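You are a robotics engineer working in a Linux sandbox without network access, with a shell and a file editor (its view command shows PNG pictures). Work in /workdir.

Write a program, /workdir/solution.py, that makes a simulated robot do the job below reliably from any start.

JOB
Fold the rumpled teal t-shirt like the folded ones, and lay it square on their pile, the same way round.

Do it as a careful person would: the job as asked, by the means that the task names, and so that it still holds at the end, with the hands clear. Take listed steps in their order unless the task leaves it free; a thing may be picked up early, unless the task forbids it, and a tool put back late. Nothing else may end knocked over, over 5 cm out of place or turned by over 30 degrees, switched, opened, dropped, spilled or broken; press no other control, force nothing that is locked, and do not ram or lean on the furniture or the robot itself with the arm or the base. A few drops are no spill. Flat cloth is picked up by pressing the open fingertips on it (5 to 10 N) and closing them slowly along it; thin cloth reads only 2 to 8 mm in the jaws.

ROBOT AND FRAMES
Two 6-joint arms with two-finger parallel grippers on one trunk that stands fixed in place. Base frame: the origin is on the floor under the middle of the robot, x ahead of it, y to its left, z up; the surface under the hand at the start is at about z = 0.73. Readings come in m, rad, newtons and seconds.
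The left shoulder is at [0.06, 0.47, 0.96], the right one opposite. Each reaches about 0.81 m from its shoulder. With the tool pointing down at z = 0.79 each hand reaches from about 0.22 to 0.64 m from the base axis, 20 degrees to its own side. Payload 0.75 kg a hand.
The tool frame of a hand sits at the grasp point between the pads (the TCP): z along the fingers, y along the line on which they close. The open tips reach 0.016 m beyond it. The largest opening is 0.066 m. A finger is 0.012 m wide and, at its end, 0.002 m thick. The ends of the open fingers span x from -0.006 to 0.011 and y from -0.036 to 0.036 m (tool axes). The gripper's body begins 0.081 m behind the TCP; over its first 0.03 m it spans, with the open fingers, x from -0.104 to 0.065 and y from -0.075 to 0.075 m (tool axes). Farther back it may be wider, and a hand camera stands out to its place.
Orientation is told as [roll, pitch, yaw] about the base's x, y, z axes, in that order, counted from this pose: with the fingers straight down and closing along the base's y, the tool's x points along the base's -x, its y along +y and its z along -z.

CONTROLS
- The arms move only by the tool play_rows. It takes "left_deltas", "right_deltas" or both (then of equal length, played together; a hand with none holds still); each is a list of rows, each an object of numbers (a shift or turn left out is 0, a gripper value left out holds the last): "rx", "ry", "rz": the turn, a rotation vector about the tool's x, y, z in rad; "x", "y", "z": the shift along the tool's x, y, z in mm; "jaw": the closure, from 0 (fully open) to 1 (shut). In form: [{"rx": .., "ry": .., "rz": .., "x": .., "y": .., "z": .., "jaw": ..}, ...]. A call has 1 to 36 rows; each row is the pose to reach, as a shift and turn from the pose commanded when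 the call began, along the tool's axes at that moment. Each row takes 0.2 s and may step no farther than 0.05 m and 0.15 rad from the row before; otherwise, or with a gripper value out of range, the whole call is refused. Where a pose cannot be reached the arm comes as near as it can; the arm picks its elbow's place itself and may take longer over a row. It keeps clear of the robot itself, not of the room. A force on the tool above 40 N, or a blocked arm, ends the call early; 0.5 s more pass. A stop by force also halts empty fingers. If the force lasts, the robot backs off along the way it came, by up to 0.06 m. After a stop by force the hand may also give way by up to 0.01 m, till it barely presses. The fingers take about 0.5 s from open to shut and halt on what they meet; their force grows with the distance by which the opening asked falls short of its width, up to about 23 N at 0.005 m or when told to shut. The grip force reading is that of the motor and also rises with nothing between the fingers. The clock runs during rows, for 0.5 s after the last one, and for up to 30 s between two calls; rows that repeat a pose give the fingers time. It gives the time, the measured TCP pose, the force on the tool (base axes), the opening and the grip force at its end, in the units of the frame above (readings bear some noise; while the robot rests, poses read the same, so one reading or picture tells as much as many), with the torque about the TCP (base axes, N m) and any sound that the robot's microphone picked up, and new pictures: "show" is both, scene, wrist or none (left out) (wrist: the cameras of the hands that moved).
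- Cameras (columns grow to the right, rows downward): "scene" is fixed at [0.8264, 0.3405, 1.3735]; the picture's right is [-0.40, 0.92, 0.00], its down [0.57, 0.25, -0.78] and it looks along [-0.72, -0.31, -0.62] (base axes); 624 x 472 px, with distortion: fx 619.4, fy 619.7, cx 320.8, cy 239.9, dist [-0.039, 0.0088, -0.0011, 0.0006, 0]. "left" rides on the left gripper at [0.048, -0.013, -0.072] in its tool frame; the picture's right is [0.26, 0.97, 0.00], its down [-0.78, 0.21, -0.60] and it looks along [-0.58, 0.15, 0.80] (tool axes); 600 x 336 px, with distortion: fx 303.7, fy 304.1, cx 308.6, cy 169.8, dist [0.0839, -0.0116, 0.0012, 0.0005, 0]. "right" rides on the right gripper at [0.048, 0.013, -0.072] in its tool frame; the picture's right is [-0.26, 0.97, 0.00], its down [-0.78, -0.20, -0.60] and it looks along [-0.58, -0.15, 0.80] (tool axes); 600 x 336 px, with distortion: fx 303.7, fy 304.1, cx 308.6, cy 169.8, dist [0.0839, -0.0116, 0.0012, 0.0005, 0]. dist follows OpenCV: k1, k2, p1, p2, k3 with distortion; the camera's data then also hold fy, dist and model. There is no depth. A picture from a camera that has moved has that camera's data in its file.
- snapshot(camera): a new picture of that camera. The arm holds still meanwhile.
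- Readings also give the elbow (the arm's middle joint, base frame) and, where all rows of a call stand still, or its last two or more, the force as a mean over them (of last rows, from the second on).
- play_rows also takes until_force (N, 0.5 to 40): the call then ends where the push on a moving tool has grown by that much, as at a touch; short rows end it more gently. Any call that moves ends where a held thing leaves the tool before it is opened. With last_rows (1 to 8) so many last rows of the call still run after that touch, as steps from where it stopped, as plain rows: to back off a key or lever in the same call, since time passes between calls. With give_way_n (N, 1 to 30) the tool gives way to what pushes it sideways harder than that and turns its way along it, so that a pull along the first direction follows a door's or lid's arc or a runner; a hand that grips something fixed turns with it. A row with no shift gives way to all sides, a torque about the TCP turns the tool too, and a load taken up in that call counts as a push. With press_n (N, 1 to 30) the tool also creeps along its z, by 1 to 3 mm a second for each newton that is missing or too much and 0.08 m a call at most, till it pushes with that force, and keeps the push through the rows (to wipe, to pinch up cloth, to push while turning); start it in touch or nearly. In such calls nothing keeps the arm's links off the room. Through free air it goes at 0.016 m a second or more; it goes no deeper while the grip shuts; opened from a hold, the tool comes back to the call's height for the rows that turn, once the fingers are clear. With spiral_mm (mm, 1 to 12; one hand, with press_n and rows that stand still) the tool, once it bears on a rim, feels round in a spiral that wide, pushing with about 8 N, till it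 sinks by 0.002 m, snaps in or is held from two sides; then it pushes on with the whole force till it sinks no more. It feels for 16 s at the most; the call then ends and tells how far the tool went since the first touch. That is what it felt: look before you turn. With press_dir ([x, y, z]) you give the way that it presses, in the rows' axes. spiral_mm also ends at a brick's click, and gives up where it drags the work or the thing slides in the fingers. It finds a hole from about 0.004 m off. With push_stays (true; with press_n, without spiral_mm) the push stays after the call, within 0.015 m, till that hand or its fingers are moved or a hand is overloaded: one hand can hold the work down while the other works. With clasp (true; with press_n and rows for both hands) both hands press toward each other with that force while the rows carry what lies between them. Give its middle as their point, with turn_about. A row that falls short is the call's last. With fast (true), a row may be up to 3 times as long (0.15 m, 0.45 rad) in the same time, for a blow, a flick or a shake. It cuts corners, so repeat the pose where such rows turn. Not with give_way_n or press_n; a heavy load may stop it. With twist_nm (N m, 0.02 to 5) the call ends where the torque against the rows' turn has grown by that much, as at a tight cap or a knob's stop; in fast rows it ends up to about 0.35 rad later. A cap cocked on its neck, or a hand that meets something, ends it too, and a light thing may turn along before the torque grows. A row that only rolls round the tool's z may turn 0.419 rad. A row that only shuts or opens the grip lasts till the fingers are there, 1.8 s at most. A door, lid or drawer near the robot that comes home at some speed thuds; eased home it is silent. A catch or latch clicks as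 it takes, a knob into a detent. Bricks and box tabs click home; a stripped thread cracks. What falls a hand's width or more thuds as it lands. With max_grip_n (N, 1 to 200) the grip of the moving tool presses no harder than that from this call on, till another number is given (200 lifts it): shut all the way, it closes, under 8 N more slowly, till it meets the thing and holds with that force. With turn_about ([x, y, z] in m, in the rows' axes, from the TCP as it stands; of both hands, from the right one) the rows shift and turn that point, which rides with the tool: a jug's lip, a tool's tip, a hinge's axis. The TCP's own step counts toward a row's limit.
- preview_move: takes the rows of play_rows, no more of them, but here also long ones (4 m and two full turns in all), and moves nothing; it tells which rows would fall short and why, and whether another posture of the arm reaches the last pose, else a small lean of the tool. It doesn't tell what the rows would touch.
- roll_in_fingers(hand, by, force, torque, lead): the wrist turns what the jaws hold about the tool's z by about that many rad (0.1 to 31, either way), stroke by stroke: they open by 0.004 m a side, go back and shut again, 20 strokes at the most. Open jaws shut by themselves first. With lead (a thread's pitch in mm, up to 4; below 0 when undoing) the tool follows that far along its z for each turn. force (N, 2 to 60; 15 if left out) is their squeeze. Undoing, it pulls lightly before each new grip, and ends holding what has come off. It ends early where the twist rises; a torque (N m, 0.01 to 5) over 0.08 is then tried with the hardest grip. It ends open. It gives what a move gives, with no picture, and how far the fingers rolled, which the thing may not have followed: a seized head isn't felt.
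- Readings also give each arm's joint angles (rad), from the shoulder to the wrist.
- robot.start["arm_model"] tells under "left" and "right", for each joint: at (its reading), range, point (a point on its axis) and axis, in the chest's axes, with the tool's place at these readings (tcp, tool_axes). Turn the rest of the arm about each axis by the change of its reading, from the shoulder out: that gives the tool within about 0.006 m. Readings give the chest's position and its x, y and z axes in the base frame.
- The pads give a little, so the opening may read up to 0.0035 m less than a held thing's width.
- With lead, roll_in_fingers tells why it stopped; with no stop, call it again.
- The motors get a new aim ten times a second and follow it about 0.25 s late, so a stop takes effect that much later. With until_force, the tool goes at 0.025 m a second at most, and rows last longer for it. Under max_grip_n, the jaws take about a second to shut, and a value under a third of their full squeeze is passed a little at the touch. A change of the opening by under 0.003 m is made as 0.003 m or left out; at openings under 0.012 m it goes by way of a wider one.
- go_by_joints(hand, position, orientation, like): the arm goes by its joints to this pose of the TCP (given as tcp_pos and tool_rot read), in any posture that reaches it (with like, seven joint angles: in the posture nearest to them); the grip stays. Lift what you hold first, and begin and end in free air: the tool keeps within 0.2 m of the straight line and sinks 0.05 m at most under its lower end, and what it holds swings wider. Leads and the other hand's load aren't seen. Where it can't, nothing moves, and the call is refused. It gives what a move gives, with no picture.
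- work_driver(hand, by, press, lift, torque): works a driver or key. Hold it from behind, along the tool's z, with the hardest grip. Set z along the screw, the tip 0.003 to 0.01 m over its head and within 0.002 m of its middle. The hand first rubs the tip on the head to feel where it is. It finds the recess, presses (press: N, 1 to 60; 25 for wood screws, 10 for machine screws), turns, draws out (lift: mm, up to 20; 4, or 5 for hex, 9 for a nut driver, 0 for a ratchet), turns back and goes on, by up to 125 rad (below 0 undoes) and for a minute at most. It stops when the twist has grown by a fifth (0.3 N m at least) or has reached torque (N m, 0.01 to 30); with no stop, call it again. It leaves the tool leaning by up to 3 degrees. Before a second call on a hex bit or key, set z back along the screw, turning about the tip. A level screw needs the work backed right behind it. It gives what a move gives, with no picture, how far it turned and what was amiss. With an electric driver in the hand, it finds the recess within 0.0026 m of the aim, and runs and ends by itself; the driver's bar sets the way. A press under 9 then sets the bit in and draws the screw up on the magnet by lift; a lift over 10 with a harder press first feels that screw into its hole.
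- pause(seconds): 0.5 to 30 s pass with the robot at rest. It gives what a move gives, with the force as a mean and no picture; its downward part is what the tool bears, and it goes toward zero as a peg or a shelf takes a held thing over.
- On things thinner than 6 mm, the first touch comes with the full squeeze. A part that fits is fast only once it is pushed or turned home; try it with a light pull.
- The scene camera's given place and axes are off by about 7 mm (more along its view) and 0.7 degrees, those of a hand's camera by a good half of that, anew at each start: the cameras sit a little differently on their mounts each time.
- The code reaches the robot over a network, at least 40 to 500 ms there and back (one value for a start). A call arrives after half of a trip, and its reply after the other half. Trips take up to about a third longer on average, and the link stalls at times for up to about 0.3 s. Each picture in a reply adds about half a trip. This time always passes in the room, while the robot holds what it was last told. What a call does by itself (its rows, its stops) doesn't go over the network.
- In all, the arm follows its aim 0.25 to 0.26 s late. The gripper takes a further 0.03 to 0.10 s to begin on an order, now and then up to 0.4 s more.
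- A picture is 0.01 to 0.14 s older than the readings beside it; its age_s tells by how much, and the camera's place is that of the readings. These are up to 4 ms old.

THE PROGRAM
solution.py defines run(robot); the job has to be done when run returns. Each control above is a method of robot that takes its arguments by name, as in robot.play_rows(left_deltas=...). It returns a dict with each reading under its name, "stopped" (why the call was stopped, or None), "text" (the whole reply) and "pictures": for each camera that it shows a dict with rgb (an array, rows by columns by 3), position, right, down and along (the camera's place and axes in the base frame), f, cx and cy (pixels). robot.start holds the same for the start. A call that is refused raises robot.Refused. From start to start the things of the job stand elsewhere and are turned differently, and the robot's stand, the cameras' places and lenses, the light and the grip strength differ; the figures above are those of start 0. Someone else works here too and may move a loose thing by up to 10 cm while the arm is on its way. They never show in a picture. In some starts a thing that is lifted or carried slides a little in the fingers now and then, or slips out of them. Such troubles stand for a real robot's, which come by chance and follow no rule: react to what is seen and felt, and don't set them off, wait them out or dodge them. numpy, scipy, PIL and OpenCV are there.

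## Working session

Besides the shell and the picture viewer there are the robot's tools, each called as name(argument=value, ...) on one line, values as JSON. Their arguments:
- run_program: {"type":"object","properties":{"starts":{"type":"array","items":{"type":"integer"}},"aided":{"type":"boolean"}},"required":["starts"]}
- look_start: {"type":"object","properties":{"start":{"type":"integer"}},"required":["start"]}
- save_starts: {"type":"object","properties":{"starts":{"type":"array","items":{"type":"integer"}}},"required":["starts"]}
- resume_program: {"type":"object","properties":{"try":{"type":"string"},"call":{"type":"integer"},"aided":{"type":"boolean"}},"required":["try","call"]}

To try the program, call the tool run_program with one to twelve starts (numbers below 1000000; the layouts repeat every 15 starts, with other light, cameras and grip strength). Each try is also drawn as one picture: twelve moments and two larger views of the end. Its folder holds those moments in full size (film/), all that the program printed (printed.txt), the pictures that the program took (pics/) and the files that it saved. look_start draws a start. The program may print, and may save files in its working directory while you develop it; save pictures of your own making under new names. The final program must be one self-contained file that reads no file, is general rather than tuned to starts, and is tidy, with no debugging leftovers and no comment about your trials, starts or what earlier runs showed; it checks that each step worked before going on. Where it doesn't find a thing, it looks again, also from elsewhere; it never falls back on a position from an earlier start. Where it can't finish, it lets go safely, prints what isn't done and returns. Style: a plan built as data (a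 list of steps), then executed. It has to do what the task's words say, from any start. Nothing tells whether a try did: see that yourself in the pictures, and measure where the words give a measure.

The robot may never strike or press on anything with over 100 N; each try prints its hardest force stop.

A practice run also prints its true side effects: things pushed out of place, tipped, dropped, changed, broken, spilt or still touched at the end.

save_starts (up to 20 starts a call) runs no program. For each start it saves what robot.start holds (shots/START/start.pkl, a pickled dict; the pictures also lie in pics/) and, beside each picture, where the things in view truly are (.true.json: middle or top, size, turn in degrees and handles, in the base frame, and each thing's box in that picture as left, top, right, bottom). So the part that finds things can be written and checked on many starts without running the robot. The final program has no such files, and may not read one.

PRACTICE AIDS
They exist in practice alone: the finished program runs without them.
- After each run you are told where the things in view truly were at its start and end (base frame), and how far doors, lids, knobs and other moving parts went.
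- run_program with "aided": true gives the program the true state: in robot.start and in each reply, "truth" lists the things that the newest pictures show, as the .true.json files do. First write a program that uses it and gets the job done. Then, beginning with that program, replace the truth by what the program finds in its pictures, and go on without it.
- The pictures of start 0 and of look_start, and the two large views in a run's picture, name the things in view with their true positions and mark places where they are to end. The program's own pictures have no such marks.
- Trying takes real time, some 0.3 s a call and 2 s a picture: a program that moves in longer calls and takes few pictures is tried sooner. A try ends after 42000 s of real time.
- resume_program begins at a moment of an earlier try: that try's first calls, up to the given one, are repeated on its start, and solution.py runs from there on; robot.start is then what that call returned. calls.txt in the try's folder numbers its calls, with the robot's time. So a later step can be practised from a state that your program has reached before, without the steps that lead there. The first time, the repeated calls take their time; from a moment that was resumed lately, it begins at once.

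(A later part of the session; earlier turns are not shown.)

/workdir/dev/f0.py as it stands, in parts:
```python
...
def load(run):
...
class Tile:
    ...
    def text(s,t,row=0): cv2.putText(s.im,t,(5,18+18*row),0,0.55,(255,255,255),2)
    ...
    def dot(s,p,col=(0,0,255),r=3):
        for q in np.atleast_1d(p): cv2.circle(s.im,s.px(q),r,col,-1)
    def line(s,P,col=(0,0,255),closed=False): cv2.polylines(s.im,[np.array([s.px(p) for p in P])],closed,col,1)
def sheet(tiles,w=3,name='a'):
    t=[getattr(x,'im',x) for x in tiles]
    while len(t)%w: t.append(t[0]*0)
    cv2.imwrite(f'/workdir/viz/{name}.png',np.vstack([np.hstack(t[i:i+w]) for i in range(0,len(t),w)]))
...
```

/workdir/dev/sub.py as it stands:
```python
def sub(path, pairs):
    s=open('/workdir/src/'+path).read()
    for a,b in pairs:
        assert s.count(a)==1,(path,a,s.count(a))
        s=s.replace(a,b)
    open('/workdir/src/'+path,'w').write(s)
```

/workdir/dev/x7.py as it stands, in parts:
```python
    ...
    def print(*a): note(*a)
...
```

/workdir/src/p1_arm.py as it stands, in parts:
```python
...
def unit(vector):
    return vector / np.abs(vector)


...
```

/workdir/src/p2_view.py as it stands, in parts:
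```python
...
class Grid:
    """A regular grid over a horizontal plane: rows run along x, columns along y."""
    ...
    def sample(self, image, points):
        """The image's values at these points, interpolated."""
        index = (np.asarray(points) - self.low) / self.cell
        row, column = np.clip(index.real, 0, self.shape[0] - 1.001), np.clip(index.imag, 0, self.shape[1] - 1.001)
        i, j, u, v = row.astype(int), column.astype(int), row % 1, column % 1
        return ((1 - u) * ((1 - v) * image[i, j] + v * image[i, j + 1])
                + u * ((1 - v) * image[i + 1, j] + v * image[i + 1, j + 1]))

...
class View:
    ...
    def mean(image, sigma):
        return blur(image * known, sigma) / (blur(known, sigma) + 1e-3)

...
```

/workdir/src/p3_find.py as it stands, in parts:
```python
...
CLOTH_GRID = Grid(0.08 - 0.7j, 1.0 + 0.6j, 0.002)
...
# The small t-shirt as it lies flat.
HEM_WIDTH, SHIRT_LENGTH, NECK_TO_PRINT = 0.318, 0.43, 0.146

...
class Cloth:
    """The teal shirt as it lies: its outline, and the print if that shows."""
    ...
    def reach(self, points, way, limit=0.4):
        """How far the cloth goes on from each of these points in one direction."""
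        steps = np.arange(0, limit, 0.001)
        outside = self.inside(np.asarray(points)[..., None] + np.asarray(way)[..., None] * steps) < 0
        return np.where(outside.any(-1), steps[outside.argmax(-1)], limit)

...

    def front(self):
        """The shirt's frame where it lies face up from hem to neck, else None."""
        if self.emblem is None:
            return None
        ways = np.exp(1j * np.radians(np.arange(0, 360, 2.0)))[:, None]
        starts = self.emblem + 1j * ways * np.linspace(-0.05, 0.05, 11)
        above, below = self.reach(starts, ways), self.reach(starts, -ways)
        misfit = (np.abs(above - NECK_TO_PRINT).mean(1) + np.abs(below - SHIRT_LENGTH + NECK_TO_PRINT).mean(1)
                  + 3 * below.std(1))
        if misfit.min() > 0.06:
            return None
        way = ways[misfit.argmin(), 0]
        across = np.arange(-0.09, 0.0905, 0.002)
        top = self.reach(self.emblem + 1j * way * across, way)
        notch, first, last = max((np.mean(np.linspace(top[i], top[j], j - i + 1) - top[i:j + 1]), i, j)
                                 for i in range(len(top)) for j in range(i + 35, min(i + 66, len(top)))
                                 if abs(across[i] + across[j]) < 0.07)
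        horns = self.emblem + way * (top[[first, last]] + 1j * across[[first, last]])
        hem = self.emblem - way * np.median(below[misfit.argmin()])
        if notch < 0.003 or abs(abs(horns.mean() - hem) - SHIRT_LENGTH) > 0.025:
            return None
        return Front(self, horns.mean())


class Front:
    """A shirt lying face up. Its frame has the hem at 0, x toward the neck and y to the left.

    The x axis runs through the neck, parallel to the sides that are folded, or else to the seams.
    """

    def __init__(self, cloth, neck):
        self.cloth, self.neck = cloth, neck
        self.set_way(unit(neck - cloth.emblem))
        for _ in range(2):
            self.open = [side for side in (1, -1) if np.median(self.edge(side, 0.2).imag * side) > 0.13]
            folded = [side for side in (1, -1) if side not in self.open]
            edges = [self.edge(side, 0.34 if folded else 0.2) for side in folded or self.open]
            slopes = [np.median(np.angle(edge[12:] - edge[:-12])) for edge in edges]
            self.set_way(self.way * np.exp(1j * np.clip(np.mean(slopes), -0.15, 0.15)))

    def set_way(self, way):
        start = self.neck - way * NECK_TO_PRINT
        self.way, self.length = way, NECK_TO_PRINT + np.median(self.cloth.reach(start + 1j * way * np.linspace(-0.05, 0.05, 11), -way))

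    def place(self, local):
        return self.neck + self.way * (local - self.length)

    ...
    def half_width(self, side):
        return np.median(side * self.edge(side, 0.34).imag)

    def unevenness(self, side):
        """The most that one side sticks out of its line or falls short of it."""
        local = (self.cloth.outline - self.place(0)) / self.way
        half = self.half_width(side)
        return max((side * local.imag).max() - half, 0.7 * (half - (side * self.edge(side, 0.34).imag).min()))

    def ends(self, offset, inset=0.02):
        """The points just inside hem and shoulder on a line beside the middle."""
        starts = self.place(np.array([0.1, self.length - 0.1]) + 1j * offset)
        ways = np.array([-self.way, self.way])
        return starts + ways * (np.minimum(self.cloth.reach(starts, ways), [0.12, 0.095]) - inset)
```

View /workdir/viz/a.png

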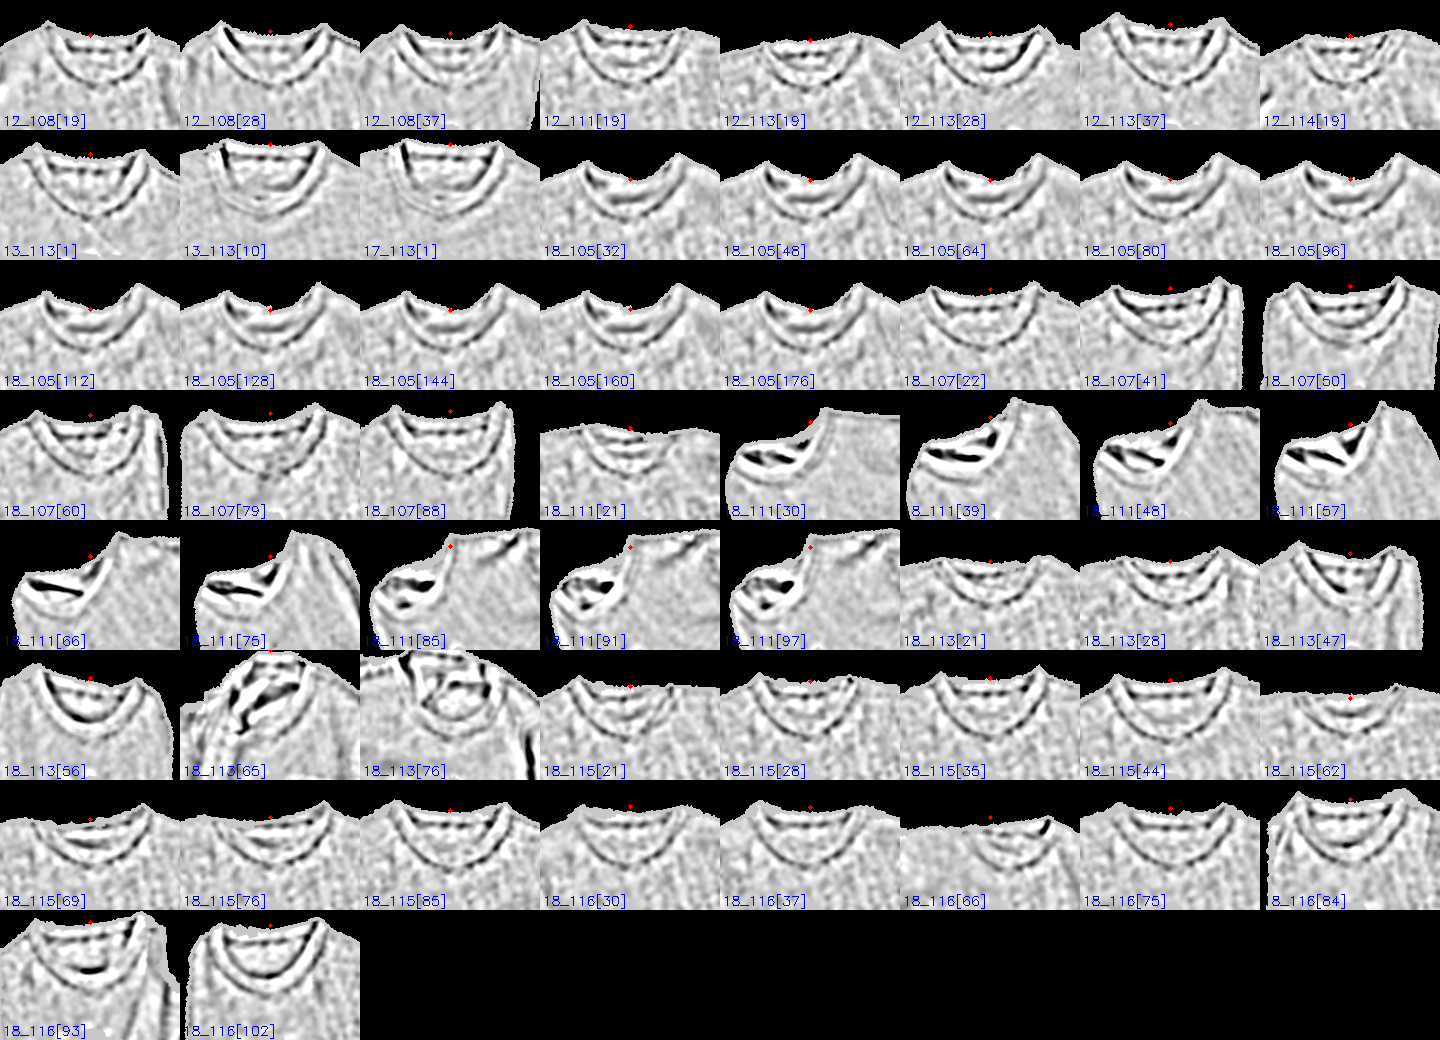

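```bash
cd /workdir; cp -r src /tmp/src_before020; cat > /tmp/e.py <<'E'
exec(open('/workdir/dev/sub.py').read())
s=open('/workdir/src/p3_find.py').read()
a=s.index('    def front(self):'); b=s.index('class Front:')
s=s[:a]+'''    def neck(self, way):
        """The middle of the neck opening, from the collar's seam that curves roughly this way from the print."""
        rise, aside, tilt, curve = (part.ravel() for part in np.meshgrid(
            np.arange(-0.024, 0.017, 0.002), np.arange(-0.05, 0.0505, 0.002), np.linspace(-0.36, 0.36, 7), (13, 17, 21)))
        across, axis = np.linspace(-0.046, 0.046, 31)[:, None], way * np.exp(1j * tilt)
        lowest = self.emblem + way * (NECK_TO_PRINT - NECK_DEPTH + rise + 1j * aside)
        seam = np.clip(CLOTH_GRID.sample(self.creases, lowest + axis * (curve * across ** 2 + 1j * across)), -0.03, 0.06)
        best = np.argmax(seam.mean(0) - 3 * aside ** 2 - 0.03 * tilt ** 2)
        return lowest[best] + NECK_DEPTH * unit(way + axis[best])

    def front(self):
        """The shirt's frame where it lies face up from hem to neck, else None."""
        if self.emblem is None:
            return None
        ways = np.exp(1j * np.radians(np.arange(0, 360, 2.0)))[:, None]
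        starts = self.emblem + 1j * ways * np.linspace(-0.05, 0.05, 11)
        above, below = self.reach(starts, ways), self.reach(starts, -ways)
        misfit = (np.abs(above - NECK_TO_PRINT).mean(1) + np.abs(below - SHIRT_LENGTH + NECK_TO_PRINT).mean(1)
                  + 3 * below.std(1))
        if misfit.min() > 0.08:
            return None
        front = Front(self, self.neck(ways[misfit.argmin(), 0]), ways[misfit.argmin(), 0])
        return front if -0.05 < front.length - SHIRT_LENGTH < 0.03 else None


'''+s[b:]
open('/workdir/src/p3_find.py','w').write(s)
sub('p3_find.py',[('HEM_WIDTH, SHIRT_LENGTH, NECK_TO_PRINT = 0.318, 0.43, 0.146','HEM_WIDTH, SHIRT_LENGTH, NECK_TO_PRINT, NECK_DEPTH = 0.318, 0.43, 0.146, 0.052'),
('def __init__(self, cloth, neck):','def __init__(self, cloth, neck, way):'),('self.set_way(unit(neck - cloth.emblem))','self.set_way(way)')])
E
python /tmp/e.py; cat > dev/f16.py <<'E'
exec(open('/workdir/dev/f0.py').read())
D=pickle.load(open('/tmp/cloths.pkl','rb')); T=[]; last=None
for name,d,tr,im in D:
    C=Cloth.__new__(Cloth); C.__dict__.update(d)
    if name.startswith('018_105') and name!='018_105[32]': continue
    if len(sys.argv)>1 and not any(name.startswith(p) for p in sys.argv[1].split(',')): continue
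    F=C.front(); t=Tile.__new__(Tile); t.g=Grid(C.middle-0.29*(1+1j),C.middle+0.29*(1+1j),0.58/220); t.n=220; t.im=cv2.resize(im,(220,220),interpolation=cv2.INTER_AREA); t.text(name[1:])
    s=name
    if F:
        t.line([F.neck,F.place(0)],(255,0,0)); t.dot(F.neck,(0,0,255),2)
        for k in F.open: t.line(F.ends(k*0.086),(0,0,255))
        s+=f' L {F.length:.3f} open {F.open} half {F.half_width(1):.3f} {F.half_width(-1):.3f} unev {F.unevenness(1):.3f} {F.unevenness(-1):.3f} emb {((C.emblem-F.neck)/F.way).imag:.3f}'
        if tr: s+=f" truth {np.round((complex(*tr['neck'][:2])-F.neck)/F.way,3)}"
    print(s); T.append(t)
sheet(T,8)
E
python dev/f16.py
```

```text
012_108[19] L 0.407 open [1, -1] half 0.139 0.178 unev 0.049 0.062 emb -0.011 truth (-0.005+0.005j)
012_108[28] L 0.423 open [-1] half 0.112 0.154 unev 0.033 0.085 emb 0.004 truth (0.003+0.009j)
012_108[37] L 0.446 open [] half 0.098 0.075 unev 0.017 0.019 emb -0.011 truth (-0.017+0.002j)
012_111[19] L 0.422 open [1, -1] half 0.163 0.162 unev 0.074 0.067 emb -0.000 truth (0.006-0j)
012_113[19] L 0.424 open [1, -1] half 0.165 0.151 unev 0.073 0.049 emb 0.003 truth (-0.005+0j)
012_113[28] L 0.429 open [1] half 0.168 0.104 unev 0.070 0.004 emb -0.001 truth (-0.013+0j)
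012_113[37] L 0.412 open [] half 0.100 0.117 unev 0.003 0.001 emb -0.010 truth (0.009+0.002j)
012_114[19] L 0.427 open [1, -1] half 0.141 0.173 unev 0.037 0.052 emb -0.009 truth (-0.004-0.009j)
013_113[1] L 0.412 open [] half 0.102 0.114 unev 0.002 0.001 emb -0.007 truth (0.009+0.004j)
013_113[10]
017_113[1]
018_105[32] L 0.387 open [1, -1] half 0.165 0.157 unev 0.058 0.024 emb 0.009 truth (-0.013-0.003j)
018_107[22] L 0.417 open [1, -1] half 0.155 0.163 unev 0.070 0.038 emb -0.005 truth (0.006-0.004j)
018_107[41] L 0.419 open [1] half 0.155 0.071 unev 0.086 0.003 emb -0.001 truth (0.006+0.001j)
018_107[50] L 0.438 open [] half 0.077 0.091 unev 0.015 0.005 emb -0.010 truth (-0.013-0.003j)
018_107[60] L 0.421 open [1] half 0.144 0.082 unev 0.090 0.013 emb -0.006 truth (0.008+0.001j)
018_107[79] L 0.420 open [-1] half 0.082 0.180 unev 0.006 0.068 emb -0.010 truth (0.01+0.002j)
018_107[88] L 0.422 open [1] half 0.142 0.062 unev 0.092 0.002 emb -0.007 truth (0.01+0.008j)
018_111[21] L 0.421 open [1, -1] half 0.160 0.160 unev 0.063 0.079 emb -0.001 truth (-0.004+0j)
018_111[30] L 0.435 open [-1] half 0.073 0.195 unev 0.003 0.035 emb 0.013 truth (-0.027-0.037j)
018_111[39] L 0.438 open [] half 0.063 0.102 unev 0.009 0.011 emb 0.007 truth (-0.02-0.032j)
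018_111[48] L 0.434 open [-1] half 0.070 0.210 unev 0.002 0.037 emb 0.017 truth (-0.032-0.031j)
018_111[57] L 0.439 open [] half 0.071 0.093 unev 0.001 0.009 emb 0.019 truth (-0.028-0.024j)
018_111[66] L 0.433 open [-1] half 0.073 0.209 unev 0.002 0.033 emb 0.019 truth (-0.03-0.029j)
018_111[75] L 0.437 open [] half 0.064 0.100 unev 0.003 0.008 emb 0.014 truth (-0.026-0.03j)
018_111[85]
018_111[91]
018_111[97]
018_113[21] L 0.425 open [1, -1] half 0.168 0.147 unev 0.027 0.040 emb 0.005 truth (-0.009+0.003j)
018_113[28] L 0.422 open [1, -1] half 0.168 0.147 unev 0.028 0.039 emb 0.006 truth (-0.007+0.006j)
018_113[47] L 0.435 open [1] half 0.196 0.076 unev 0.035 0.002 emb -0.006 truth (-0.018-0.003j)
018_113[56] L 0.431 open [] half 0.087 0.085 unev 0.012 0.003 emb -0.007 truth (-0.008-0.002j)
018_113[65]
018_113[76]
018_115[21] L 0.388 open [1, -1] half 0.172 0.155 unev 0.053 0.077 emb 0.008 truth (-0.003-0.007j)
018_115[28]
018_115[35]
018_115[44]
018_115[62] L 0.386 open [1, -1] half 0.160 0.164 unev 0.065 0.064 emb 0.001 truth (-0.016-0.002j)
018_115[69]
018_115[76]
018_115[85]
018_116[30] L 0.394 open [1, -1] half 0.168 0.159 unev 0.055 0.075 emb 0.004 truth (0.007-0j)
018_116[37] L 0.382 open [1, -1] half 0.170 0.157 unev 0.068 0.080 emb 0.005 truth (0.006-0.001j)
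018_116[66] L 0.400 open [1, -1] half 0.171 0.136 unev 0.037 0.041 emb 0.007 truth (-0.003+0.027j)
018_116[75] L 0.397 open [1, -1] half 0.164 0.155 unev 0.048 0.032 emb 0.005 truth (0.006+0.007j)
018_116[84] L 0.399 open [1] half 0.104 0.181 unev 0.013 0.057 emb 0.010 truth (0.011-0.006j)
018_116[93] L 0.406 open [] half 0.096 0.057 unev 0.007 0.056 emb 0.008 truth (0.016+0.002j)
018_116[102] L 0.422 open [-1] half 0.082 0.193 unev 0.003 0.066 emb -0.005 truth -0.006j
```

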